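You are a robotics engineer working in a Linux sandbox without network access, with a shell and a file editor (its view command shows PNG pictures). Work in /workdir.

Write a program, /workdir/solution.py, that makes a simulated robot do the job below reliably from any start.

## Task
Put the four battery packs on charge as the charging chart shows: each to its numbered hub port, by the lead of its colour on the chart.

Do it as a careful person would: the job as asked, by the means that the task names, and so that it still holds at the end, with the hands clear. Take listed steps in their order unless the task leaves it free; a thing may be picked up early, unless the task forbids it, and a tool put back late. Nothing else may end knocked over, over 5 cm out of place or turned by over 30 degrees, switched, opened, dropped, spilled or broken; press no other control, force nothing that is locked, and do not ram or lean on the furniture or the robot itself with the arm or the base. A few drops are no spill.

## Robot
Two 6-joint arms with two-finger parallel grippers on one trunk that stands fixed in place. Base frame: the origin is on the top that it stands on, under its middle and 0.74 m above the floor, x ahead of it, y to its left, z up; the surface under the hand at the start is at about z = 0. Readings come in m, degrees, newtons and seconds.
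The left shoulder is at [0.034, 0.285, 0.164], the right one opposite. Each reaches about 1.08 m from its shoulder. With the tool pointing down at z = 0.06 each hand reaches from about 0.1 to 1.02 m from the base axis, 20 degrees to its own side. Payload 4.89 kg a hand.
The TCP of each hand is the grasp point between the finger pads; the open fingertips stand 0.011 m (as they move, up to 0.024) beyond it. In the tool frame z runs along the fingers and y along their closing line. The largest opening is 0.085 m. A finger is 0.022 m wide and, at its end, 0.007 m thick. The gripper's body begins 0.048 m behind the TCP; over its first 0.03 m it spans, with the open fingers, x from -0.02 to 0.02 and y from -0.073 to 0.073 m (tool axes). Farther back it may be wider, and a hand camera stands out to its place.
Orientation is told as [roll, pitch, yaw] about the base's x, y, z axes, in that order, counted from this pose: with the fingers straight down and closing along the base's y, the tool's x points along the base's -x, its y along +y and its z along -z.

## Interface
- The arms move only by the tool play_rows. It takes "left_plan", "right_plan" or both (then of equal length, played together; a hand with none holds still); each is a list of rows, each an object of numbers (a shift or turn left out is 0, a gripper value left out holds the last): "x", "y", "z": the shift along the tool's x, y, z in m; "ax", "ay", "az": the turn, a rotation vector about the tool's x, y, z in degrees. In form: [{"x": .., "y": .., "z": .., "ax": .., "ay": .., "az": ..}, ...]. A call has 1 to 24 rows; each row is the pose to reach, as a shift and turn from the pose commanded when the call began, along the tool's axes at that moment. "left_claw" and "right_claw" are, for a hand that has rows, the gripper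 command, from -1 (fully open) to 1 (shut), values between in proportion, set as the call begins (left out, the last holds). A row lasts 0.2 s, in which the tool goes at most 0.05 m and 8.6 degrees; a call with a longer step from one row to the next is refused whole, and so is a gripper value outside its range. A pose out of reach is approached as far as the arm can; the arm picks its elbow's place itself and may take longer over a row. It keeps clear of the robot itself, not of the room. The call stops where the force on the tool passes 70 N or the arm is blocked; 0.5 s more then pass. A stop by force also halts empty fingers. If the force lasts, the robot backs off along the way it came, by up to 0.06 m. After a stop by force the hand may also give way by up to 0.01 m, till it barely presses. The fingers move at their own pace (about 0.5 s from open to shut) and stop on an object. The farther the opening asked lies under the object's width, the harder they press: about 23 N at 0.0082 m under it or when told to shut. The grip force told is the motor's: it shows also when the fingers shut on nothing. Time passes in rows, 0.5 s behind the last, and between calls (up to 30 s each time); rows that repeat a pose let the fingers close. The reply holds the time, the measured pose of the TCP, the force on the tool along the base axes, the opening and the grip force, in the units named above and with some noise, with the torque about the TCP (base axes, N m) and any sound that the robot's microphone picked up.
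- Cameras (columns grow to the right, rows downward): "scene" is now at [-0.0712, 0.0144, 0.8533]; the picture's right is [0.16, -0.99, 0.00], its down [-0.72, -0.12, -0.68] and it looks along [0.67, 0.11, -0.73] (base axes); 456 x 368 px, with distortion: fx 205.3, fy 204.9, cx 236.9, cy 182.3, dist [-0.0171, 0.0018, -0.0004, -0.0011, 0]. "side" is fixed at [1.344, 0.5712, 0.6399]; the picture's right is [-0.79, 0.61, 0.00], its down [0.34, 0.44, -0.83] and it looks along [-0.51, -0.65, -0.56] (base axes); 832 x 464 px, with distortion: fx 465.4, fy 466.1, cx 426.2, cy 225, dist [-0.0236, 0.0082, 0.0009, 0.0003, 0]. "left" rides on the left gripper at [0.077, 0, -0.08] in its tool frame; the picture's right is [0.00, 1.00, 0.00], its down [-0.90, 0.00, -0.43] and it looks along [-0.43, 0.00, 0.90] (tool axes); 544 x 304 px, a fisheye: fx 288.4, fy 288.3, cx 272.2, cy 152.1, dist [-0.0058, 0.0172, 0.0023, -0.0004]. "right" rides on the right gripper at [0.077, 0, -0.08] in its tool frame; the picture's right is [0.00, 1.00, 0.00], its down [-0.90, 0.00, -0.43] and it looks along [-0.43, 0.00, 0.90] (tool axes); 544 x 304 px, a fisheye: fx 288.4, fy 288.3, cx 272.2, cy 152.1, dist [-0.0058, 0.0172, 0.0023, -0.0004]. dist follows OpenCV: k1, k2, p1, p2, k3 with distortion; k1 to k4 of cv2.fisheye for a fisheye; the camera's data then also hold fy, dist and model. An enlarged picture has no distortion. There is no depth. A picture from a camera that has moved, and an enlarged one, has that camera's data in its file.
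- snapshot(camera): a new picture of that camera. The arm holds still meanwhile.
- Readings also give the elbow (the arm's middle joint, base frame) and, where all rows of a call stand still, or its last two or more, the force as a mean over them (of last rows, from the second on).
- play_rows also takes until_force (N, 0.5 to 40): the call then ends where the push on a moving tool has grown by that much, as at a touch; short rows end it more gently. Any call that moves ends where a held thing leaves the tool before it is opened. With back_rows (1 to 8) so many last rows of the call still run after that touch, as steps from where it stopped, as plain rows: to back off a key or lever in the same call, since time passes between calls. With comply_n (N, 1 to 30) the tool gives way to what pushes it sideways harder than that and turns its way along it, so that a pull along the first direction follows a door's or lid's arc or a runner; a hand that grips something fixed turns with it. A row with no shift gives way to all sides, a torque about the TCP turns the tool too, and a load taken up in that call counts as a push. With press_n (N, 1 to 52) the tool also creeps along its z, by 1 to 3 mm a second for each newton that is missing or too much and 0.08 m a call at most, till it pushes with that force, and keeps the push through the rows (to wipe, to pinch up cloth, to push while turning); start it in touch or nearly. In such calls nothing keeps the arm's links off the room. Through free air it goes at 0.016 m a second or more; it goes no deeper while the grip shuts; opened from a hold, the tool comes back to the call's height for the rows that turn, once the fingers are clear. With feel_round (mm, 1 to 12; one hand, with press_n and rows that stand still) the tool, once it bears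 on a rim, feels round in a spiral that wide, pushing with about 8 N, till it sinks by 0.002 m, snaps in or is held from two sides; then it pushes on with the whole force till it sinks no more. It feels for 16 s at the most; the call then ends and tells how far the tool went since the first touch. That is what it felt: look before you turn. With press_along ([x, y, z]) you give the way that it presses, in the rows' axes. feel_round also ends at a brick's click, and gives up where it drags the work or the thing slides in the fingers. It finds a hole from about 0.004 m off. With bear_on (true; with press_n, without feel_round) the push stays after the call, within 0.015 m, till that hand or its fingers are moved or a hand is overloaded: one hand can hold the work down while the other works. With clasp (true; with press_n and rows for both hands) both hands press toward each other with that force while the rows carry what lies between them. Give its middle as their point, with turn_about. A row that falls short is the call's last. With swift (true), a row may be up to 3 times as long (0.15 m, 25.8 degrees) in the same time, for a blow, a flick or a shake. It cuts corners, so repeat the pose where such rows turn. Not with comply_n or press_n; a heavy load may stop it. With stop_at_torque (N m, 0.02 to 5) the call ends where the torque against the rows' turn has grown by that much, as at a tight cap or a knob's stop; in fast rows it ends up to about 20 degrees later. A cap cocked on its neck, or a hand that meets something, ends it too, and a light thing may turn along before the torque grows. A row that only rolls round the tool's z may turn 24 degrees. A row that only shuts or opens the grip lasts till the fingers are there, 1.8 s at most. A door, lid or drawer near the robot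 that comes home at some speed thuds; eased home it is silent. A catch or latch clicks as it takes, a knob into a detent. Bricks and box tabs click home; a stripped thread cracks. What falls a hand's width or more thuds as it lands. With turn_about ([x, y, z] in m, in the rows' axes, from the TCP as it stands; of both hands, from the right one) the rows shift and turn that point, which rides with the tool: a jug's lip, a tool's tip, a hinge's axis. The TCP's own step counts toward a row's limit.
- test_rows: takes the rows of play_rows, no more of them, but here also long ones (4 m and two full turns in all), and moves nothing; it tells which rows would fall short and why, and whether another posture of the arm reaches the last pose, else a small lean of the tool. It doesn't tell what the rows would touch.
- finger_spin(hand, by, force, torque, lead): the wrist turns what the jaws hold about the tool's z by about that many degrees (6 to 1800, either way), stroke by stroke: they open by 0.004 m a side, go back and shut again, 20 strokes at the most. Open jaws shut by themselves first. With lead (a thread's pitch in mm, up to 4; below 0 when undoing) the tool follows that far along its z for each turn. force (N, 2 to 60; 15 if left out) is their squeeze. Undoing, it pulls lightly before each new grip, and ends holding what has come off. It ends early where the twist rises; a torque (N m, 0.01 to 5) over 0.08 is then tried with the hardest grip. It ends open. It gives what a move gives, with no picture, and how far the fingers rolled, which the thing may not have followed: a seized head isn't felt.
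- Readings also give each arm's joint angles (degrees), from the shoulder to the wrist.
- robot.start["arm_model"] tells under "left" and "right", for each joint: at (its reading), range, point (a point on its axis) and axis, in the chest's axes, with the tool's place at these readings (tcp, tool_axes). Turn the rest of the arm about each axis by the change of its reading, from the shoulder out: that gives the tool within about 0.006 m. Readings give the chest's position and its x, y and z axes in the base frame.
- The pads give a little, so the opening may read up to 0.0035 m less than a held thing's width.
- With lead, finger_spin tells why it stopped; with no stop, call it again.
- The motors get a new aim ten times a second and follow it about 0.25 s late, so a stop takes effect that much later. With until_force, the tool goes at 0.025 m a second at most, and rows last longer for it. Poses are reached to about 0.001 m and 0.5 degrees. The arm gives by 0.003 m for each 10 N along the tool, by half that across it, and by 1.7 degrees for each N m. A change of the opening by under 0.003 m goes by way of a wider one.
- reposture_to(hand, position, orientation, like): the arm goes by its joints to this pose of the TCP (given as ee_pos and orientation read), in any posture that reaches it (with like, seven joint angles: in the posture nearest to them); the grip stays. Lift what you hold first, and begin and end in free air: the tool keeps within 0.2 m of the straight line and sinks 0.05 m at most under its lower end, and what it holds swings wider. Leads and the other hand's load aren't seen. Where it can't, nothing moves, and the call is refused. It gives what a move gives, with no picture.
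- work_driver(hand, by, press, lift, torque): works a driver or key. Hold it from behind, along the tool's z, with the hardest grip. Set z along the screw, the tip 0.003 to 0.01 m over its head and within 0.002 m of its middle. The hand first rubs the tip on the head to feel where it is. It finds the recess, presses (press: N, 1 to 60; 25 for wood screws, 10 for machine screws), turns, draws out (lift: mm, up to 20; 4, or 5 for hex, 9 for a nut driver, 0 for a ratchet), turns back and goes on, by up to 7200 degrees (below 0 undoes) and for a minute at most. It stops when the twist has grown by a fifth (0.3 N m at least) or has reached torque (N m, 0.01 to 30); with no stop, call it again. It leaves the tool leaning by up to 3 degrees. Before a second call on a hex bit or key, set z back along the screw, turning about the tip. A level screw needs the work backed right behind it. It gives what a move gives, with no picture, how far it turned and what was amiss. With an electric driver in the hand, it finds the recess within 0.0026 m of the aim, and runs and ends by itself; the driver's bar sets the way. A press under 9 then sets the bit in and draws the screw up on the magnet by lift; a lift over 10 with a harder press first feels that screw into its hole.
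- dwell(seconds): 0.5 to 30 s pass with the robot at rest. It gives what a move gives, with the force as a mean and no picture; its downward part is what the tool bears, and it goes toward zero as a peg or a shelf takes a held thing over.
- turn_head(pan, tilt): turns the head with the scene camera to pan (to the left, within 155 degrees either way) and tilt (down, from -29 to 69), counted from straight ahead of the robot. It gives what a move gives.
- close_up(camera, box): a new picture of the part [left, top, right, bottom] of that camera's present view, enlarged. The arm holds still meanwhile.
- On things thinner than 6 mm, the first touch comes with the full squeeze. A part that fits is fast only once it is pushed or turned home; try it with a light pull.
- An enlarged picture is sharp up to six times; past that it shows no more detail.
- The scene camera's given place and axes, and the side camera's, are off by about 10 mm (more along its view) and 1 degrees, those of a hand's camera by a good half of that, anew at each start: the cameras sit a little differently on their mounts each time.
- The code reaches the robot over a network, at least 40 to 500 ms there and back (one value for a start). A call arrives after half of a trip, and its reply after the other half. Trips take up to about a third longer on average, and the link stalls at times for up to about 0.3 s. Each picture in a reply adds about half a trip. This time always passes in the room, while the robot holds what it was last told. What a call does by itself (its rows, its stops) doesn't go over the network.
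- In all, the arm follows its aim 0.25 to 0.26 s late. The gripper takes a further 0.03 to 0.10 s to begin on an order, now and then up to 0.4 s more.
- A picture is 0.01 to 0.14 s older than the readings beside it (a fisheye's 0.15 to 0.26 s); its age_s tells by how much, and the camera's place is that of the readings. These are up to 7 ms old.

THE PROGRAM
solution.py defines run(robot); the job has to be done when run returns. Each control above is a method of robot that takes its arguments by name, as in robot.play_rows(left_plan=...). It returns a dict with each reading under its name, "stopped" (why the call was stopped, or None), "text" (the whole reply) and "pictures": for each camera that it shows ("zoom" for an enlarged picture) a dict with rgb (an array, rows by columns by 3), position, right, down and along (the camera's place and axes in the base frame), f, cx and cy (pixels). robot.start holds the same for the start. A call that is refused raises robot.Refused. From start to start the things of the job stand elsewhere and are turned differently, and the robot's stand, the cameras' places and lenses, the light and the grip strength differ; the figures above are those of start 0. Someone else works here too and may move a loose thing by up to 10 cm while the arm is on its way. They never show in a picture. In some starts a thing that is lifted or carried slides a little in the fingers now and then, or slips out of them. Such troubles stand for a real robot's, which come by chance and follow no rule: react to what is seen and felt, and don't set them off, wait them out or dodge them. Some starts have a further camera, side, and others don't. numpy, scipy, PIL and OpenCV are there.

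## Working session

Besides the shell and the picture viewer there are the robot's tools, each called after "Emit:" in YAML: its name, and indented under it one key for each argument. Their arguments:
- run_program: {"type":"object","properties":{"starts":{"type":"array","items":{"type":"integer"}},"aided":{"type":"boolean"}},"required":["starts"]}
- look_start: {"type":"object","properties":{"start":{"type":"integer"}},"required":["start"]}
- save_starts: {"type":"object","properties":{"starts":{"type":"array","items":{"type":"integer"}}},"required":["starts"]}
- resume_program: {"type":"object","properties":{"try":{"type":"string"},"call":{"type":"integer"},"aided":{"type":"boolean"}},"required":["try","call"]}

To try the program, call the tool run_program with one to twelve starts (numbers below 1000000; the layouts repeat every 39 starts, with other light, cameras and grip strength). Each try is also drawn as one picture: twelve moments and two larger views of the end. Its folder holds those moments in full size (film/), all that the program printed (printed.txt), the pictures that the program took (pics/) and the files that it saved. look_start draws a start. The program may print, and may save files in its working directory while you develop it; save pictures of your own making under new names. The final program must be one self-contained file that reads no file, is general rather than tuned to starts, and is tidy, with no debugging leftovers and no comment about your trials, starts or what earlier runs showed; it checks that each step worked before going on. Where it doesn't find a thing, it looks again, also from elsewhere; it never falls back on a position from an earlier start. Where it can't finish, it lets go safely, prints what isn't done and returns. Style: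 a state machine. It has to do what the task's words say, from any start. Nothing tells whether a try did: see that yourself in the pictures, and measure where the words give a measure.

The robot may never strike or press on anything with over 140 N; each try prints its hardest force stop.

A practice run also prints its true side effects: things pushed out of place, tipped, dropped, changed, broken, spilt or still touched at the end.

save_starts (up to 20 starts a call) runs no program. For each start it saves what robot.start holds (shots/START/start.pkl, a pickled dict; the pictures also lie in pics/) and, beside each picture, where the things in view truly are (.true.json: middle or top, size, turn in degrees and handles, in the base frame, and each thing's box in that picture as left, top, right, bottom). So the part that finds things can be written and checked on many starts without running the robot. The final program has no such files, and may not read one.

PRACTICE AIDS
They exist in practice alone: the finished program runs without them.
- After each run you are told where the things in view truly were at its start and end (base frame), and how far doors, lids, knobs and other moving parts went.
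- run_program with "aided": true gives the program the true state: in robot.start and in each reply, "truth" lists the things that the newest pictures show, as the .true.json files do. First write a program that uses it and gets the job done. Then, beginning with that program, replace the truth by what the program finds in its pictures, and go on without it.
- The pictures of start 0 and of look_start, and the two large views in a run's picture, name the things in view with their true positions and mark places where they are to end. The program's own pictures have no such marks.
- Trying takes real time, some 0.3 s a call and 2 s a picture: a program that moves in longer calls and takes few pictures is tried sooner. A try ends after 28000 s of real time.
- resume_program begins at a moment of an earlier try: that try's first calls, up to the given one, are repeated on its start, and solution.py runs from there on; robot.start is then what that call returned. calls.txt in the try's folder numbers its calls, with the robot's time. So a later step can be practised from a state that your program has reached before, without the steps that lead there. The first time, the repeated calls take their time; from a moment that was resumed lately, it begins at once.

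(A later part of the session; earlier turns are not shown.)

Emit:
run_program:
  starts: [297,298,299,300,301,302,303,304,305,306,307,308]

```text
start 297: the program ran to its end; ended at 895 s after 604 calls; force stops 0; side effects: none; picture: runs/039_start297/film.png
truly, at the start (base frame, m): green lead middle [0.957, -0.138, 0.002]; large green plug middle [0.82, -0.119, 0.005], turned 109.0 degrees; small green plug middle [0.861, -0.236, 0.004], turned 109.0 degrees; red lead middle [1.027, -0.424, 0.001]; large red plug middle [0.959, -0.304, 0.005], turned 56.0 degrees; small red plug middle [0.89, -0.407, 0.004], turned 56.0 degrees; yellow lead middle [0.982, 0.186, 0.002]; large yellow plug middle [0.886, 0.089, 0.005], turned 110.0 degrees; small yellow plug middle [0.845, 0.202, 0.004], turned 113.0 degrees; blue lead middle [0.931, 0.158, 0.003]; large blue plug middle [0.882, 0.039, 0.005], turned 122.0 degrees; small blue plug middle [0.784, 0.132, 0.004], turned 125.0 degrees; battery pack middle [0.66, 0.15, 0.028], turned 90.0 degrees; battery pack middle [0.66, 0.26, 0.028], turned 90.0 degrees; charging chart middle [0.469, -0.029, 0.133], turned 89.0 degrees; battery pack middle [0.66, -0.25, 0.028], turned 90.0 degrees
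truly, at the end (base frame, m): green lead middle [0.854, -0.232, 0.012]; large green plug middle [0.744, -0.104, 0.028], turned 90.0 degrees; small green plug middle [0.744, -0.36, 0.028], turned 90.0 degrees; red lead middle [0.86, -0.141, 0.013]; large red plug middle [0.744, -0.032, 0.028], turned 90.0 degrees; small red plug middle [0.744, -0.25, 0.028], turned 90.0 degrees; yellow lead middle [0.86, 0.043, 0.014]; large yellow plug middle [0.744, -0.068, 0.028], turned 90.0 degrees; small yellow plug middle [0.744, 0.15, 0.028], turned 90.0 degrees; blue lead middle [0.859, 0.145, 0.012]; large blue plug middle [0.744, 0.04, 0.028], turned 90.0 degrees; small blue plug middle [0.744, 0.26, 0.028], turned 90.0 degrees; battery pack middle [0.66, -0.25, 0.028], turned 90.0 degrees; battery pack middle [0.66, 0.26, 0.028], turned 90.0 degrees; battery pack middle [0.66, -0.36, 0.028], turned 90.0 degrees; battery pack middle [0.66, 0.15, 0.028], turned 90.0 degrees
truly, parts that move: brown snack box left back ear turns from 90 (shut) to 0 (open) degrees: 0 at the start, 0 to 0 on the way, 0 at the end; brown snack box left side turns from 90 (shut) to 0 (open) degrees: 0 at the start, 0 to 0 on the way, 0 at the end
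chart: pack A by the green lead to port 2, pack B by the red lead to port 4, pack C by the yellow lead to port 3, pack D by the blue lead to port 6
all packs are on charge as the chart shows

start 298: the program ran to its end; ended at 837 s after 593 calls; force stops 0; side effects: none; picture: runs/039_start298/film.png
truly, at the start (base frame, m): green lead middle [0.939, -0.174, 0.002]; large green plug middle [0.849, -0.069, 0.005], turned 67.0 degrees; small green plug middle [0.801, -0.183, 0.004], turned 67.0 degrees; red lead middle [0.971, -0.332, 0.002]; large red plug middle [0.833, -0.337, 0.005], turned 119.0 degrees; small red plug middle [0.893, -0.445, 0.004], turned 119.0 degrees; yellow lead middle [0.911, 0.245, 0.002]; large yellow plug middle [0.805, 0.157, 0.005], turned 103.0 degrees; small yellow plug middle [0.778, 0.278, 0.004], turned 103.0 degrees; blue lead middle [0.977, 0.042, 0.002]; large blue plug middle [0.847, -0.006, 0.005], turned 83.0 degrees; small blue plug middle [0.862, 0.117, 0.004], turned 83.0 degrees; battery pack middle [0.66, 0.15, 0.028], turned 90.0 degrees; charging chart middle [0.461, -0.05, 0.133], turned 90.0 degrees; battery pack middle [0.66, 0.26, 0.028], turned 90.0 degrees; battery pack middle [0.66, -0.25, 0.028], turned 90.0 degrees
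truly, at the end (base frame, m): green lead middle [0.854, -0.23, 0.014]; large green plug middle [0.744, -0.104, 0.028], turned 90.0 degrees; small green plug middle [0.744, -0.36, 0.028], turned 90.0 degrees; red lead middle [0.859, -0.148, 0.011]; large red plug middle [0.744, -0.032, 0.028], turned 90.0 degrees; small red plug middle [0.744, -0.251, 0.028], turned 90.0 degrees; yellow lead middle [0.86, 0.044, 0.014]; large yellow plug middle [0.744, -0.068, 0.028], turned 90.0 degrees; small yellow plug middle [0.744, 0.151, 0.028], turned 90.0 degrees; blue lead middle [0.858, 0.144, 0.011]; large blue plug middle [0.744, 0.04, 0.028], turned 90.0 degrees; small blue plug middle [0.744, 0.26, 0.028], turned 90.0 degrees; battery pack middle [0.66, -0.25, 0.028], turned 90.0 degrees; battery pack middle [0.66, 0.26, 0.028], turned 90.0 degrees; battery pack middle [0.66, -0.36, 0.028], turned 90.0 degrees; charging chart middle [0.461, -0.05, 0.133], turned 90.0 degrees
truly, parts that move: brown snack box left back ear turns from 90 (shut) to 0 (open) degrees: 0 at the start, 0 to 0 on the way, 0 at the end; brown snack box left side turns from 90 (shut) to 0 (open) degrees: 0 at the start, 0 to 0 on the way, 0 at the end; brown snack box left front ear turns from 90 (shut) to 0 (open) degrees: -0 at the start, -0 to -0 on the way, -0 at the end
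chart: pack A by the green lead to port 2, pack B by the red lead to port 4, pack C by the yellow lead to port 3, pack D by the blue lead to port 6
all packs are on charge as the chart shows

start 299: the program ran to its end; ended at 850 s after 523 calls; force stops 0; side effects: none; picture: runs/039_start299/film.png
truly, at the start (base frame, m): green lead middle [0.934, -0.196, 0.002]; large green plug middle [0.827, -0.109, 0.005], turned 77.0 degrees; small green plug middle [0.8, -0.23, 0.004], turned 77.0 degrees; red lead middle [0.988, -0.369, 0.002]; large red plug middle [0.857, -0.323, 0.005], turned 98.0 degrees; small red plug middle [0.874, -0.446, 0.004], turned 98.0 degrees; yellow lead middle [0.984, 0.326, 0.002]; large yellow plug middle [0.881, 0.234, 0.005], turned 105.0 degrees; small yellow plug middle [0.849, 0.353, 0.004], turned 105.0 degrees; blue lead middle [0.955, -0.016, 0.002]; large blue plug middle [0.816, -0.014, 0.005], turned 63.0 degrees; small blue plug middle [0.873, 0.096, 0.004], turned 63.0 degrees; battery pack middle [0.66, 0.26, 0.028], turned 90.0 degrees; battery pack middle [0.66, 0.15, 0.028], turned 90.0 degrees; battery pack middle [0.66, -0.25, 0.028], turned 90.0 degrees; battery pack middle [0.66, -0.36, 0.028], turned 90.0 degrees
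truly, at the end (base frame, m): green lead middle [0.854, -0.233, 0.012]; large green plug middle [0.744, -0.104, 0.028], turned 90.0 degrees; small green plug middle [0.744, -0.36, 0.028], turned 90.0 degrees; red lead middle [0.86, -0.141, 0.013]; large red plug middle [0.744, -0.032, 0.028], turned 90.0 degrees; small red plug middle [0.744, -0.25, 0.028], turned 90.0 degrees; yellow lead middle [0.859, 0.046, 0.013]; large yellow plug middle [0.744, -0.068, 0.028], turned 90.0 degrees; small yellow plug middle [0.744, 0.15, 0.028], turned 90.0 degrees; blue lead middle [0.859, 0.148, 0.013]; large blue plug middle [0.744, 0.04, 0.028], turned 90.0 degrees; small blue plug middle [0.744, 0.26, 0.028], turned 90.0 degrees; battery pack middle [0.66, 0.26, 0.028], turned 90.0 degrees; battery pack middle [0.66, -0.25, 0.028], turned 90.0 degrees; battery pack middle [0.66, -0.36, 0.028], turned 90.0 degrees; battery pack middle [0.66, 0.15, 0.028], turned 90.0 degrees
truly, parts that move: brown snack box left back ear turns from 90 (shut) to 0 (open) degrees: 0 at the start, 0 to 0 on the way, 0 at the end; brown snack box left side turns from 90 (shut) to 0 (open) degrees: 0 at the start, 0 to 0 on the way, 0 at the end
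chart: pack A by the green lead to port 2, pack B by the red lead to port 4, pack C by the yellow lead to port 3, pack D by the blue lead to port 6
all packs are on charge as the chart shows

start 300: the program ran to its end; ended at 937 s after 712 calls; force stops 0; side effects: none; picture: runs/039_start300/film.png
truly, at the start (base frame, m): green lead middle [0.997, -0.089, 0.002]; large green plug middle [0.864, -0.052, 0.005], turned 101.0 degrees; small green plug middle [0.888, -0.173, 0.004], turned 101.0 degrees; red lead middle [0.977, -0.413, 0.002]; large red plug middle [0.855, -0.349, 0.005], turned 89.0 degrees; small red plug middle [0.853, -0.473, 0.004], turned 89.0 degrees; yellow lead middle [0.994, 0.171, 0.002]; large yellow plug middle [0.858, 0.194, 0.005], turned 53.0 degrees; small yellow plug middle [0.932, 0.294, 0.004], turned 53.0 degrees; blue lead middle [0.921, -0.036, 0.003]; large blue plug middle [0.784, -0.05, 0.005], turned 70.0 degrees; small blue plug middle [0.827, 0.066, 0.004], turned 70.0 degrees; battery pack middle [0.66, 0.26, 0.028], turned 90.0 degrees; battery pack middle [0.66, 0.15, 0.028], turned 90.0 degrees; battery pack middle [0.66, -0.25, 0.028], turned 90.0 degrees; charging chart middle [0.461, -0.05, 0.133], turned 90.0 degrees
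truly, at the end (base frame, m): green lead middle [0.844, -0.218, 0.02]; large green plug middle [0.744, -0.104, 0.029], turned 90.0 degrees; small green plug middle [0.744, -0.36, 0.028], turned 90.0 degrees; red lead middle [0.859, -0.141, 0.012]; large red plug middle [0.744, -0.032, 0.028], turned 90.0 degrees; small red plug middle [0.744, -0.251, 0.028], turned 90.0 degrees; yellow lead middle [0.853, 0.068, 0.015]; large yellow plug middle [0.744, -0.068, 0.028], turned 90.0 degrees; small yellow plug middle [0.744, 0.151, 0.028], turned 90.0 degrees; blue lead middle [0.853, 0.127, 0.013]; large blue plug middle [0.744, 0.04, 0.028], turned 90.0 degrees; small blue plug middle [0.744, 0.261, 0.028], turned 90.0 degrees; battery pack middle [0.66, 0.26, 0.028], turned 90.0 degrees; battery pack middle [0.66, -0.25, 0.028], turned 90.0 degrees; battery pack middle [0.66, -0.36, 0.028], turned 90.0 degrees; charging chart middle [0.461, -0.05, 0.133], turned 90.0 degrees
truly, parts that move: brown snack box left back ear turns from 90 (shut) to 0 (open) degrees: 0 at the start, 0 to 0 on the way, 0 at the end; brown snack box left side turns from 90 (shut) to 0 (open) degrees: 0 at the start, 0 to 0 on the way, 0 at the end
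chart: pack A by the green lead to port 2, pack B by the red lead to port 4, pack C by the yellow lead to port 3, pack D by the blue lead to port 6
insert: the fingers do not hold the large green plug (gap 0.2 mm)
all packs are on charge as the chart shows

start 301: the program ran to its end; ended at 962 s after 720 calls; force stops 0; side effects: none; picture: runs/039_start301/film.png
truly, at the start (base frame, m): green lead middle [0.969, -0.127, 0.003]; large green plug middle [0.835, -0.093, 0.005], turned 104.0 degrees; small green plug middle [0.86, -0.212, 0.004], turned 106.0 degrees; red lead middle [0.956, -0.409, 0.002]; large red plug middle [0.838, -0.336, 0.005], turned 85.0 degrees; small red plug middle [0.828, -0.46, 0.004], turned 85.0 degrees; yellow lead middle [0.933, 0.274, 0.002]; large yellow plug middle [0.847, 0.165, 0.005], turned 115.0 degrees; small yellow plug middle [0.796, 0.278, 0.004], turned 115.0 degrees; blue lead middle [0.911, -0.018, 0.003]; large blue plug middle [0.777, -0.036, 0.005], turned 74.0 degrees; small blue plug middle [0.812, 0.082, 0.004], turned 71.0 degrees; charging chart middle [0.477, -0.065, 0.133], turned 90.0 degrees; battery pack middle [0.66, 0.21, 0.028], turned 90.0 degrees; battery pack middle [0.66, 0.1, 0.028], turned 90.0 degrees; leaflet middle [0.179, -0.1, 0.133], turned -90.0 degrees
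truly, at the end (base frame, m): green lead middle [0.852, -0.269, 0.014]; large green plug middle [0.744, -0.154, 0.028], turned 90.0 degrees; small green plug middle [0.744, -0.41, 0.028], turned 90.0 degrees; red lead middle [0.854, -0.214, 0.011]; large red plug middle [0.744, -0.082, 0.028], turned 90.0 degrees; small red plug middle [0.744, -0.299, 0.028], turned 90.0 degrees; yellow lead middle [0.857, 0.007, 0.014]; large yellow plug middle [0.744, -0.118, 0.028], turned 90.0 degrees; small yellow plug middle [0.744, 0.1, 0.028], turned 90.0 degrees; blue lead middle [0.854, 0.077, 0.012]; large blue plug middle [0.744, -0.01, 0.028], turned 90.0 degrees; small blue plug middle [0.744, 0.209, 0.028], turned 90.0 degrees; battery pack middle [0.66, -0.3, 0.028], turned 90.0 degrees; charging chart middle [0.477, -0.065, 0.133], turned 90.0 degrees; battery pack middle [0.66, 0.209, 0.028], turned 90.0 degrees; battery pack middle [0.659, -0.41, 0.028], turned 90.0 degrees
truly, parts that move: brown snack box left back ear turns from 90 (shut) to 0 (open) degrees: 0 at the start, 0 to 0 on the way, 0 at the end; brown snack box left side turns from 90 (shut) to 0 (open) degrees: 0 at the start, 0 to 0 on the way, 0 at the end; brown snack box left front ear turns from 90 (shut) to 0 (open) degrees: -0 at the start, -0 to -0 on the way, -0 at the end
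chart: pack A by the green lead to port 2, pack B by the red lead to port 4, pack C by the yellow lead to port 3, pack D by the blue lead to port 6
all packs are on charge as the chart shows

start 302: the program ran to its end; ended at 758 s after 569 calls; force stops 0; side effects: none; picture: runs/039_start302/film.png
truly, at the start (base frame, m): green lead middle [0.988, -0.102, 0.002]; large green plug middle [0.851, -0.079, 0.005], turned 107.0 degrees; small green plug middle [0.888, -0.198, 0.004], turned 107.0 degrees; red lead middle [0.913, -0.466, 0.002]; large red plug middle [0.818, -0.365, 0.005], turned 70.0 degrees; small red plug middle [0.776, -0.481, 0.004], turned 70.0 degrees; yellow lead middle [0.879, 0.355, 0.002]; large yellow plug middle [0.774, 0.265, 0.005], turned 104.0 degrees; small yellow plug middle [0.744, 0.386, 0.004], turned 104.0 degrees; blue lead middle [0.907, 0.036, 0.002]; large blue plug middle [0.778, -0.012, 0.005], turned 84.0 degrees; small blue plug middle [0.791, 0.111, 0.004], turned 84.0 degrees; battery pack middle [0.66, 0.26, 0.028], turned 90.0 degrees; battery pack middle [0.66, 0.15, 0.028], turned 90.0 degrees; charging chart middle [0.461, -0.05, 0.133], turned 90.0 degrees; battery pack middle [0.66, -0.25, 0.028], turned 90.0 degrees
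truly, at the end (base frame, m): green lead middle [0.854, -0.23, 0.012]; large green plug middle [0.744, -0.104, 0.028], turned 90.0 degrees; small green plug middle [0.744, -0.36, 0.028], turned 90.0 degrees; red lead middle [0.86, -0.141, 0.013]; large red plug middle [0.744, -0.032, 0.028], turned 90.0 degrees; small red plug middle [0.744, -0.251, 0.028], turned 90.0 degrees; yellow lead middle [0.859, 0.04, 0.013]; large yellow plug middle [0.744, -0.068, 0.028], turned 90.0 degrees; small yellow plug middle [0.744, 0.15, 0.028], turned 90.0 degrees; blue lead middle [0.859, 0.151, 0.013]; large blue plug middle [0.744, 0.04, 0.028], turned 90.0 degrees; small blue plug middle [0.744, 0.26, 0.028], turned 90.0 degrees; battery pack middle [0.66, 0.26, 0.028], turned 90.0 degrees; battery pack middle [0.66, -0.25, 0.028], turned 90.0 degrees; battery pack middle [0.66, -0.36, 0.028], turned 90.0 degrees; charging chart middle [0.461, -0.05, 0.133], turned 90.0 degrees
truly, parts that move: brown snack box left back ear turns from 90 (shut) to 0 (open) degrees: 0 at the start, 0 to 0 on the way, 0 at the end; brown snack box left side turns from 90 (shut) to 0 (open) degrees: 0 at the start, 0 to 0 on the way, 0 at the end
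chart: pack A by the green lead to port 2, pack B by the red lead to port 4, pack C by the yellow lead to port 3, pack D by the blue lead to port 6
all packs are on charge as the chart shows

start 303: the program ran to its end; ended at 945 s after 610 calls; force stops 0; side effects: none; picture: runs/039_start303/film.png
truly, at the start (base frame, m): green lead middle [0.94, -0.049, 0.002]; large green plug middle [0.802, -0.059, 0.005], turned 121.0 degrees; small green plug middle [0.866, -0.165, 0.004], turned 121.0 degrees; red lead middle [1.049, -0.27, -0.002]; large red plug middle [0.912, -0.258, 0.005], turned 112.0 degrees; small red plug middle [0.958, -0.373, 0.004], turned 112.0 degrees; yellow lead middle [0.91, 0.284, 0.003]; large yellow plug middle [0.774, 0.264, 0.005], turned 75.0 degrees; small yellow plug middle [0.812, 0.382, 0.004], turned 71.0 degrees; blue lead middle [0.921, 0.152, 0.003]; large blue plug middle [0.799, 0.073, 0.005], turned 99.0 degrees; small blue plug middle [0.802, 0.195, 0.004], turned 103.0 degrees; battery pack middle [0.66, -0.25, 0.028], turned 90.0 degrees; battery pack middle [0.66, -0.36, 0.028], turned 90.0 degrees; battery pack middle [0.66, 0.26, 0.028], turned 90.0 degrees; battery pack middle [0.66, 0.15, 0.028], turned 90.0 degrees
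truly, at the end (base frame, m): green lead middle [0.854, -0.23, 0.014]; large green plug middle [0.744, -0.104, 0.028], turned 90.0 degrees; small green plug middle [0.744, -0.36, 0.028], turned 90.0 degrees; red lead middle [0.859, -0.147, 0.012]; large red plug middle [0.744, -0.032, 0.028], turned 90.0 degrees; small red plug middle [0.744, -0.25, 0.028], turned 90.0 degrees; yellow lead middle [0.86, 0.045, 0.014]; large yellow plug middle [0.744, -0.068, 0.028], turned 90.0 degrees; small yellow plug middle [0.744, 0.15, 0.028], turned 90.0 degrees; blue lead middle [0.859, 0.145, 0.012]; large blue plug middle [0.744, 0.04, 0.028], turned 90.0 degrees; small blue plug middle [0.744, 0.26, 0.028], turned 90.0 degrees; battery pack middle [0.66, 0.26, 0.028], turned 90.0 degrees; battery pack middle [0.659, -0.25, 0.028], turned 90.0 degrees; battery pack middle [0.659, -0.36, 0.028], turned 90.0 degrees; charging chart middle [0.461, -0.05, 0.133], turned 90.0 degrees
truly, parts that move: brown snack box left back ear turns from 90 (shut) to 0 (open) degrees: 0 at the start, 0 to 0 on the way, 0 at the end; brown snack box left side turns from 90 (shut) to 0 (open) degrees: 0 at the start, 0 to 0 on the way, 0 at the end
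chart: pack A by the green lead to port 2, pack B by the red lead to port 4, pack C by the yellow lead to port 3, pack D by the blue lead to port 6
all packs are on charge as the chart shows

start 304: the program ran to its end; ended at 875 s after 658 calls; force stops 0; side effects: none; picture: runs/039_start304/film.png
truly, at the start (base frame, m): green lead middle [1.001, -0.101, 0.002]; large green plug middle [0.875, -0.044, 0.005], turned 92.0 degrees; small green plug middle [0.88, -0.168, 0.004], turned 92.0 degrees; red lead middle [0.932, -0.367, 0.002]; large red plug middle [0.806, -0.31, 0.005], turned 93.0 degrees; small red plug middle [0.812, -0.434, 0.004], turned 93.0 degrees; yellow lead middle [0.938, 0.168, 0.003]; large yellow plug middle [0.802, 0.195, 0.005], turned 52.0 degrees; small yellow plug middle [0.879, 0.292, 0.004], turned 52.0 degrees; blue lead middle [0.981, 0.063, 0.003]; large blue plug middle [0.859, -0.003, 0.005], turned 92.0 degrees; small blue plug middle [0.856, 0.12, 0.005], turned 93.0 degrees; battery pack middle [0.66, 0.15, 0.028], turned 90.0 degrees; battery pack middle [0.66, 0.26, 0.028], turned 90.0 degrees; charging chart middle [0.468, -0.027, 0.133], turned 90.0 degrees; battery pack middle [0.66, -0.25, 0.028], turned 90.0 degrees
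truly, at the end (base frame, m): green lead middle [0.853, -0.221, 0.013]; large green plug middle [0.744, -0.104, 0.028], turned 90.0 degrees; small green plug middle [0.744, -0.36, 0.028], turned 90.0 degrees; red lead middle [0.854, -0.163, 0.014]; large red plug middle [0.744, -0.032, 0.028], turned 90.0 degrees; small red plug middle [0.744, -0.25, 0.028], turned 90.0 degrees; yellow lead middle [0.86, 0.042, 0.014]; large yellow plug middle [0.744, -0.068, 0.028], turned 90.0 degrees; small yellow plug middle [0.744, 0.15, 0.028], turned 90.0 degrees; blue lead middle [0.86, 0.151, 0.013]; large blue plug middle [0.744, 0.04, 0.029], turned 91.0 degrees; small blue plug middle [0.744, 0.26, 0.028], turned 90.0 degrees; battery pack middle [0.659, -0.25, 0.028], turned 90.0 degrees; battery pack middle [0.66, 0.26, 0.028], turned 90.0 degrees; battery pack middle [0.659, -0.36, 0.028], turned 90.0 degrees; battery pack middle [0.66, 0.15, 0.028], turned 90.0 degrees
truly, parts that move: brown snack box left back ear turns from 90 (shut) to 0 (open) degrees: 0 at the start, 0 to 0 on the way, 0 at the end; brown snack box left side turns from 90 (shut) to 0 (open) degrees: 0 at the start, 0 to 0 on the way, 0 at the end
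chart: pack A by the green lead to port 2, pack B by the red lead to port 4, pack C by the yellow lead to port 3, pack D by the blue lead to port 6
all packs are on charge as the chart shows

start 305: the program ran to its end; ended at 837 s after 585 calls; force stops 0; side effects: none; picture: runs/039_start305/film.png
truly, at the start (base frame, m): green lead middle [0.942, -0.102, 0.004]; large green plug middle [0.816, -0.136, 0.005], turned 134.0 degrees; small green plug middle [0.888, -0.238, 0.004], turned 132.0 degrees; red lead middle [0.958, -0.366, 0.002]; large red plug middle [0.821, -0.383, 0.005], turned 124.0 degrees; small red plug middle [0.89, -0.486, 0.004], turned 124.0 degrees; yellow lead middle [1.034, 0.222, 0.0]; large yellow plug middle [0.933, 0.128, 0.005], turned 106.0 degrees; small yellow plug middle [0.899, 0.247, 0.004], turned 106.0 degrees; blue lead middle [0.951, -0.026, 0.002]; large blue plug middle [0.813, -0.026, 0.005], turned 63.0 degrees; small blue plug middle [0.869, 0.085, 0.004], turned 63.0 degrees; charging chart middle [0.461, -0.1, 0.133], turned 90.0 degrees; battery pack middle [0.66, -0.3, 0.028], turned 90.0 degrees; battery pack middle [0.66, -0.41, 0.028], turned 90.0 degrees; battery pack middle [0.66, 0.1, 0.028], turned 90.0 degrees
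truly, at the end (base frame, m): green lead middle [0.854, -0.281, 0.013]; large green plug middle [0.744, -0.154, 0.028], turned 90.0 degrees; small green plug middle [0.744, -0.411, 0.028], turned 90.0 degrees; red lead middle [0.859, -0.198, 0.012]; large red plug middle [0.744, -0.082, 0.028], turned 90.0 degrees; small red plug middle [0.744, -0.3, 0.028], turned 90.0 degrees; yellow lead middle [0.858, 0.002, 0.015]; large yellow plug middle [0.744, -0.118, 0.028], turned 90.0 degrees; small yellow plug middle [0.744, 0.099, 0.028], turned 90.0 degrees; blue lead middle [0.853, 0.08, 0.012]; large blue plug middle [0.744, -0.01, 0.028], turned 90.0 degrees; small blue plug middle [0.744, 0.21, 0.028], turned 90.0 degrees; charging chart middle [0.461, -0.1, 0.133], turned 90.0 degrees; battery pack middle [0.659, -0.3, 0.028], turned 90.0 degrees; battery pack middle [0.66, 0.21, 0.028], turned 90.0 degrees; battery pack middle [0.66, -0.411, 0.028], turned 90.0 degrees
truly, parts that move: brown snack box left back ear turns from 90 (shut) to 0 (open) degrees: 0 at the start, 0 to 0 on the way, 0 at the end; brown snack box left side turns from 90 (shut) to 0 (open) degrees: 0 at the start, 0 to 0 on the way, 0 at the end; brown snack box left front ear turns from 90 (shut) to 0 (open) degrees: -0 at the start, -0 to -0 on the way, -0 at the end
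chart: pack A by the green lead to port 2, pack B by the red lead to port 4, pack C by the yellow lead to port 3, pack D by the blue lead to port 6
all packs are on charge as the chart shows

start 306: the program ran to its end; ended at 874 s after 688 calls; force stops 0; side effects: none; picture: runs/039_start306/film.png
truly, at the start (base frame, m): green lead middle [0.955, -0.034, 0.003]; large green plug middle [0.817, -0.07, 0.005], turned 129.0 degrees; small green plug middle [0.903, -0.155, 0.004], turned 127.0 degrees; red lead middle [0.957, -0.354, 0.002]; large red plug middle [0.834, -0.29, 0.005], turned 89.0 degrees; small red plug middle [0.833, -0.414, 0.004], turned 89.0 degrees; yellow lead middle [0.926, 0.242, 0.002]; large yellow plug middle [0.791, 0.213, 0.005], turned 76.0 degrees; small yellow plug middle [0.822, 0.333, 0.004], turned 76.0 degrees; blue lead middle [0.927, 0.038, 0.003]; large blue plug middle [0.788, 0.057, 0.005], turned 56.0 degrees; small blue plug middle [0.861, 0.157, 0.004], turned 57.0 degrees; battery pack middle [0.66, 0.15, 0.028], turned 90.0 degrees; charging chart middle [0.468, -0.009, 0.133], turned 91.0 degrees; battery pack middle [0.66, 0.26, 0.028], turned 90.0 degrees; battery pack middle [0.66, -0.25, 0.028], turned 90.0 degrees
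truly, at the end (base frame, m): green lead middle [0.853, -0.222, 0.013]; large green plug middle [0.744, -0.104, 0.028], turned 90.0 degrees; small green plug middle [0.744, -0.361, 0.028], turned 90.0 degrees; red lead middle [0.855, -0.163, 0.016]; large red plug middle [0.744, -0.032, 0.028], turned 90.0 degrees; small red plug middle [0.744, -0.249, 0.028], turned 90.0 degrees; yellow lead middle [0.857, 0.057, 0.014]; large yellow plug middle [0.744, -0.068, 0.028], turned 90.0 degrees; small yellow plug middle [0.744, 0.151, 0.028], turned 90.0 degrees; blue lead middle [0.853, 0.128, 0.012]; large blue plug middle [0.744, 0.04, 0.028], turned 90.0 degrees; small blue plug middle [0.744, 0.259, 0.028], turned 90.0 degrees; battery pack middle [0.66, 0.26, 0.028], turned 90.0 degrees; battery pack middle [0.66, -0.25, 0.028], turned 90.0 degrees; battery pack middle [0.659, -0.36, 0.028], turned 90.0 degrees; battery pack middle [0.66, 0.15, 0.028], turned 90.0 degrees
truly, parts that move: brown snack box left back ear turns from 90 (shut) to 0 (open) degrees: 0 at the start, 0 to 0 on the way, 0 at the end; brown snack box left side turns from 90 (shut) to 0 (open) degrees: 0 at the start, 0 to 0 on the way, 0 at the end
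chart: pack A by the green lead to port 2, pack B by the red lead to port 4, pack C by the yellow lead to port 3, pack D by the blue lead to port 6
grasp: the fingers came down on something at the large blue plug
all packs are on charge as the chart shows

start 307: the program ran to its end; ended at 842 s after 547 calls; force stops 0; side effects: none; picture: runs/039_start307/film.png
truly, at the start (base frame, m): green lead middle [0.93, -0.2, 0.002]; large green plug middle [0.829, -0.105, 0.005], turned 73.0 degrees; small green plug middle [0.794, -0.224, 0.004], turned 73.0 degrees; red lead middle [0.976, -0.422, 0.002]; large red plug middle [0.868, -0.336, 0.005], turned 78.0 degrees; small red plug middle [0.843, -0.458, 0.004], turned 78.0 degrees; yellow lead middle [0.969, 0.317, 0.002]; large yellow plug middle [0.859, 0.233, 0.005], turned 100.0 degrees; small yellow plug middle [0.837, 0.355, 0.004], turned 100.0 degrees; blue lead middle [0.95, 0.105, 0.002]; large blue plug middle [0.831, 0.035, 0.005], turned 93.0 degrees; small blue plug middle [0.823, 0.159, 0.004], turned 93.0 degrees; charging chart middle [0.473, -0.084, 0.133], turned 90.0 degrees; battery pack middle [0.66, -0.25, 0.028], turned 90.0 degrees; battery pack middle [0.66, -0.36, 0.028], turned 90.0 degrees; battery pack middle [0.66, 0.26, 0.028], turned 90.0 degrees
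truly, at the end (base frame, m): green lead middle [0.854, -0.231, 0.012]; large green plug middle [0.744, -0.104, 0.028], turned 90.0 degrees; small green plug middle [0.744, -0.36, 0.028], turned 90.0 degrees; red lead middle [0.859, -0.142, 0.012]; large red plug middle [0.744, -0.032, 0.028], turned 90.0 degrees; small red plug middle [0.744, -0.251, 0.028], turned 89.0 degrees; yellow lead middle [0.823, 0.019, 0.02]; large yellow plug middle [0.744, -0.068, 0.028], turned 90.0 degrees; small yellow plug middle [0.744, 0.15, 0.028], turned 90.0 degrees; blue lead middle [0.859, 0.148, 0.012]; large blue plug middle [0.744, 0.04, 0.028], turned 90.0 degrees; small blue plug middle [0.744, 0.26, 0.028], turned 90.0 degrees; charging chart middle [0.473, -0.084, 0.133], turned 90.0 degrees; battery pack middle [0.66, 0.26, 0.028], turned 90.0 degrees; battery pack middle [0.66, -0.25, 0.028], turned 90.0 degrees; battery pack middle [0.659, -0.36, 0.028], turned 90.0 degrees
truly, parts that move: brown snack box left back ear turns from 90 (shut) to 0 (open) degrees: 0 at the start, 0 to 0 on the way, 0 at the end; brown snack box left side turns from 90 (shut) to 0 (open) degrees: 0 at the start, 0 to 0 on the way, 0 at the end
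chart: pack A by the green lead to port 2, pack B by the red lead to port 4, pack C by the yellow lead to port 3, pack D by the blue lead to port 6
all packs are on charge as the chart shows

start 308: the program ran to its end; ended at 1002 s after 639 calls; force stops 0; side effects: none; picture: runs/039_start308/film.png
truly, at the start (base frame, m): green lead middle [0.935, -0.202, 0.002]; large green plug middle [0.81, -0.134, 0.005], turned 85.0 degrees; small green plug middle [0.814, -0.254, 0.004], turned 88.0 degrees; red lead middle [0.996, -0.314, 0.003]; large red plug middle [0.878, -0.293, 0.005], turned 113.0 degrees; small red plug middle [0.881, -0.414, 0.004], turned 116.0 degrees; yellow lead middle [0.958, 0.252, 0.002]; large yellow plug middle [0.822, 0.23, 0.005], turned 72.0 degrees; small yellow plug middle [0.86, 0.348, 0.004], turned 72.0 degrees; blue lead middle [0.926, 0.054, 0.002]; large blue plug middle [0.865, -0.071, 0.005], turned 127.0 degrees; small blue plug middle [0.79, 0.029, 0.004], turned 127.0 degrees; battery pack middle [0.66, -0.25, 0.028], turned 90.0 degrees; charging chart middle [0.468, -0.037, 0.133], turned 90.0 degrees; battery pack middle [0.66, -0.36, 0.028], turned 90.0 degrees; battery pack middle [0.66, 0.15, 0.028], turned 90.0 degrees
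truly, at the end (base frame, m): green lead middle [0.854, -0.234, 0.012]; large green plug middle [0.744, -0.104, 0.028], turned 90.0 degrees; small green plug middle [0.744, -0.36, 0.028], turned 90.0 degrees; red lead middle [0.86, -0.141, 0.013]; large red plug middle [0.744, -0.033, 0.028], turned 90.0 degrees; small red plug middle [0.744, -0.25, 0.028], turned 90.0 degrees; yellow lead middle [0.854, 0.064, 0.012]; large yellow plug middle [0.744, -0.068, 0.028], turned 90.0 degrees; small yellow plug middle [0.744, 0.15, 0.028], turned 90.0 degrees; blue lead middle [0.854, 0.126, 0.015]; large blue plug middle [0.744, 0.039, 0.028], turned 90.0 degrees; small blue plug middle [0.744, 0.26, 0.028], turned 90.0 degrees; battery pack middle [0.66, 0.26, 0.028], turned 90.0 degrees; battery pack middle [0.659, -0.25, 0.028], turned 90.0 degrees; battery pack middle [0.659, -0.36, 0.028], turned 90.0 degrees; battery pack middle [0.66, 0.15, 0.028], turned 90.0 degrees
truly, parts that move: brown snack box left back ear turns from 90 (shut) to 0 (open) degrees: 0 at the start, 0 to 0 on the way, 0 at the end; brown snack box left side turns from 90 (shut) to 0 (open) degrees: 0 at the start, 0 to 0 on the way, 0 at the end; brown snack box left front ear turns from 90 (shut) to 0 (open) degrees: -0 at the start, -0 to -0 on the way, -0 at the end
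chart: pack A by the green lead to port 2, pack B by the red lead to port 4, pack C by the yellow lead to port 3, pack D by the blue lead to port 6
all packs are on charge as the chart shows
```

View /workdir/runs/039_start307/film.png

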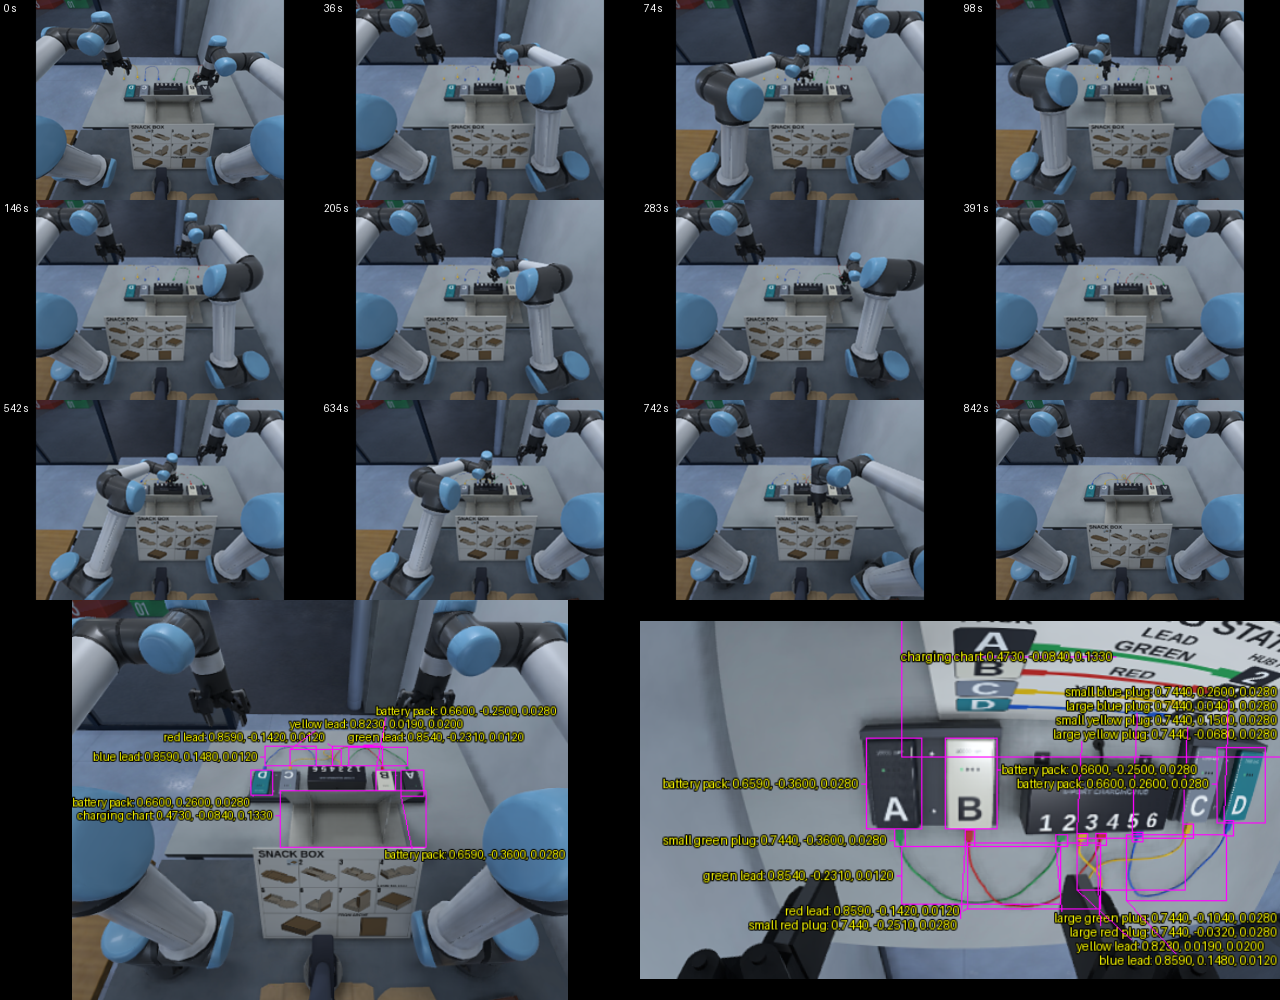

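View /workdir/runs/039_start300/film.png

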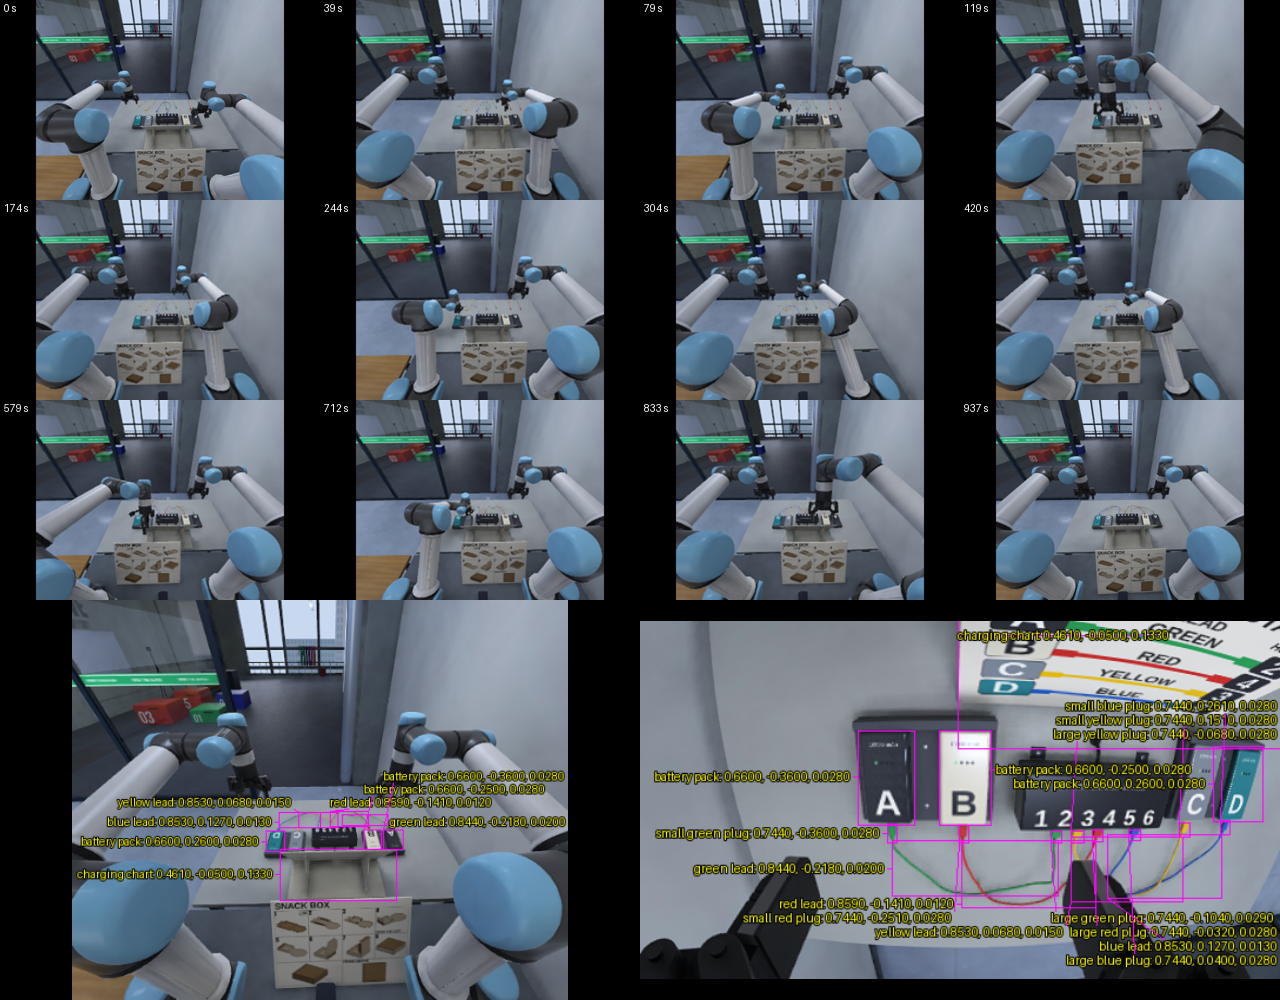

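```bash
cd /workdir && sed -n 520,760p src/f_job.py
```

```text
        if arm.tcp[2] > grip.tcp[2] + 0.006:
            raise Trouble(f"the fingers came down on something at the {plug}")
        if plug.lying and grip.raised:
            arm.move(at_height(arm.tcp, max(arm.tcp[2] + 0.001, grip.touch + grip.raised)))
        arm.grip(0.0)
        self.check_held()
        if plug.home:
            return self.press_home
        self.offset = (plug.middle - arm.tcp) @ turn("z", grip.yaw)
        if grip.width > CORD_WIDTH:
            self.offset[1] = 0.0
        return self.lift if plug.lying else self.pull_out

    def snaps_in(self, depth):
        """Pushes the held plug into its socket; tells whether it was heard to snap in."""
        snaps = self.link.snaps
        self.arm.push(-heading(self.facing) * (depth + 0.008), SEATING_FORCE)
        return self.link.snaps > snaps

    def press_home(self):
        """A plug that has worked loose snaps in again when it is pressed, and is then checked once more."""
        if self.snaps_in(0.002):
            print(f"the {self.plug} had worked loose and was pressed home")
        else:
            self.checked.add(self.plug.key)
        self.withdraw()
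        return self.choose

    def pull_out(self):
        self.latched.discard(self.plug.key)
        self.arm.move(self.arm.tcp + heading(self.facing) * (self.plug.kind.tip[0] + 0.015), pace=0.004)
        self.check_held()
        return self.insert

    def lift(self):
        """Draws the plug out from under any cord, and raises it clear of the plugs that are home."""
        arm, drawn = self.arm, self.arm.tcp + heading(self.plug.yaw) * self.grip.draw + 0.001 * Z
        if self.grip.draw and drawn[0] > self.row.face + 0.03 and self.has_room(drawn + APPROACH * Z, arm.axes):
            arm.move(drawn, pace=0.008)
        arm.move(arm.tcp + 0.02 * Z, pace=0.012)
        x = max(arm.tcp[0] - 0.04, self.row.face + 0.045)
        arm.move(np.array([x, arm.tcp[1], CARRY_HEIGHT - self.offset[2]]), pace=0.015)
        self.check_held()
        return self.carry

    def carry(self):
        """Carries the plug to just before its socket, or to where it is to be laid."""
        goal = self.goal
        place = goal.behind(goal.kind.tip[0] + 0.012) if goal.home else goal.middle
        self.go(*self.holding(at_height(place, CARRY_HEIGHT if goal.home else 0.04), goal.yaw), pace=0.02)
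        self.check_held()
        return self.insert if goal.home else self.lay_down

    def insert(self):
        """Pushes the plug home till it snaps in, trying a little to each side if it won't."""
        arm, seat = self.arm, self.goal
        gap = seat.kind.tip[0] + 0.005
        self.offered.add(seat.key)
        for aside, up in AIMS:
            arm.settle(*self.holding(seat.behind(gap) + aside * Y + up * Z, self.facing))
            if self.snaps_in(gap):
                self.latched.add(seat.key)
                self.setbacks = 0
                return self.release
            arm.move(arm.tcp + heading(self.facing) * gap, pace=0.005)
            self.check_held()
        raise Trouble(f"the {seat} did not go in")

    def lay_down(self):
        self.arm.push((self.grip.touch - 0.004 - self.arm.tcp[2]) * Z, 3, pace=0.003)
        return self.release

    def release(self):
        self.lay = self.planner.outcome(self.lay, self.goal)[0]
        self.leads = {lead.colour: lead for lead in self.lay.leads}
        self.failures[self.goal.key], self.plug = 0, None
        self.withdraw()
        return self.overview

    def withdraw(self):
        """Lets go, and opens wide as soon as the fingertips are above the other plugs."""
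        arm, self.offset = self.arm, None
        arm.grip(arm.gap + 0.008)
        if arm.push(0.016 * Z, 6, pace=0.004):
            raise Trouble("the fingers caught on something")
        arm.grip(WIDE_OPEN)
        arm.move(arm.tcp + 0.015 * Z)
        arm.move(np.array([min(arm.tcp[0], self.row.face + 0.08), arm.tcp[1], max(arm.tcp[2], HOVER_HEIGHT)]))

    # ------------------------------------------------------------ trouble, and the end

    def recover(self):
        """Lays down what is held, gets clear, and takes the job up again while there is hope."""
        arm, holding, self.offset = self.arm, self.offset is not None, None
        if self.plug:
            self.failures[self.plug.key] += 1
            self.plug = None
        if holding and arm.gap > 0.002:
            arm.push(max(self.row.face + 0.06 - arm.tcp[0], 0.001) * X, 20)
            self.lay_down()
        if arm.tcp[2] < HOVER_HEIGHT - 0.005:
            self.withdraw()
        elif self.leaflet and distance(arm.tcp, self.leaflet.top) < 0.1:
            arm.grip(WIDE_OPEN)
            arm.move(arm.tcp - 0.1 * arm.axes[:, 2])
        if self.setbacks >= (MOST_SETBACKS if self.seats else MOST_SURVEYS):
            return self.tidy_up
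        return self.read_plan if isinstance(self.trouble, Contact) and self.fallback == self.overview else self.fallback

    def tidy_up(self):
        self.fallback = self.tidy_up
        self.park(self.arm)
        self.arm.grip(WIDE_OPEN)
        if self.leaflet_home:
            self.find_leaflet_again()
            self.slide_leaflet(self.leaflet_home)
            self.park(self.arm)

    def report(self):
        undone = [f"the {kind.name} {colour} plug is not in {socket}" for colour, (letter, digit) in self.plan.items()
                  for kind, socket in ((LARGE, f"port {digit}"), (SMALL, f"pack {letter}"))
                  if (colour, kind) not in self.latched]
        if not self.plan:
            undone.append("no pack is on charge, since the station or its chart was not made out")
        if self.leaflet_home and distance(self.leaflet.top, self.leaflet_home.top) > 0.03:
            undone.append("the leaflet is not back in its place")
        print("\n".join(f"not done: {what}" for what in undone) or "all packs are on charge as the chart shows")


def run(robot):
    Job(robot).run()
```

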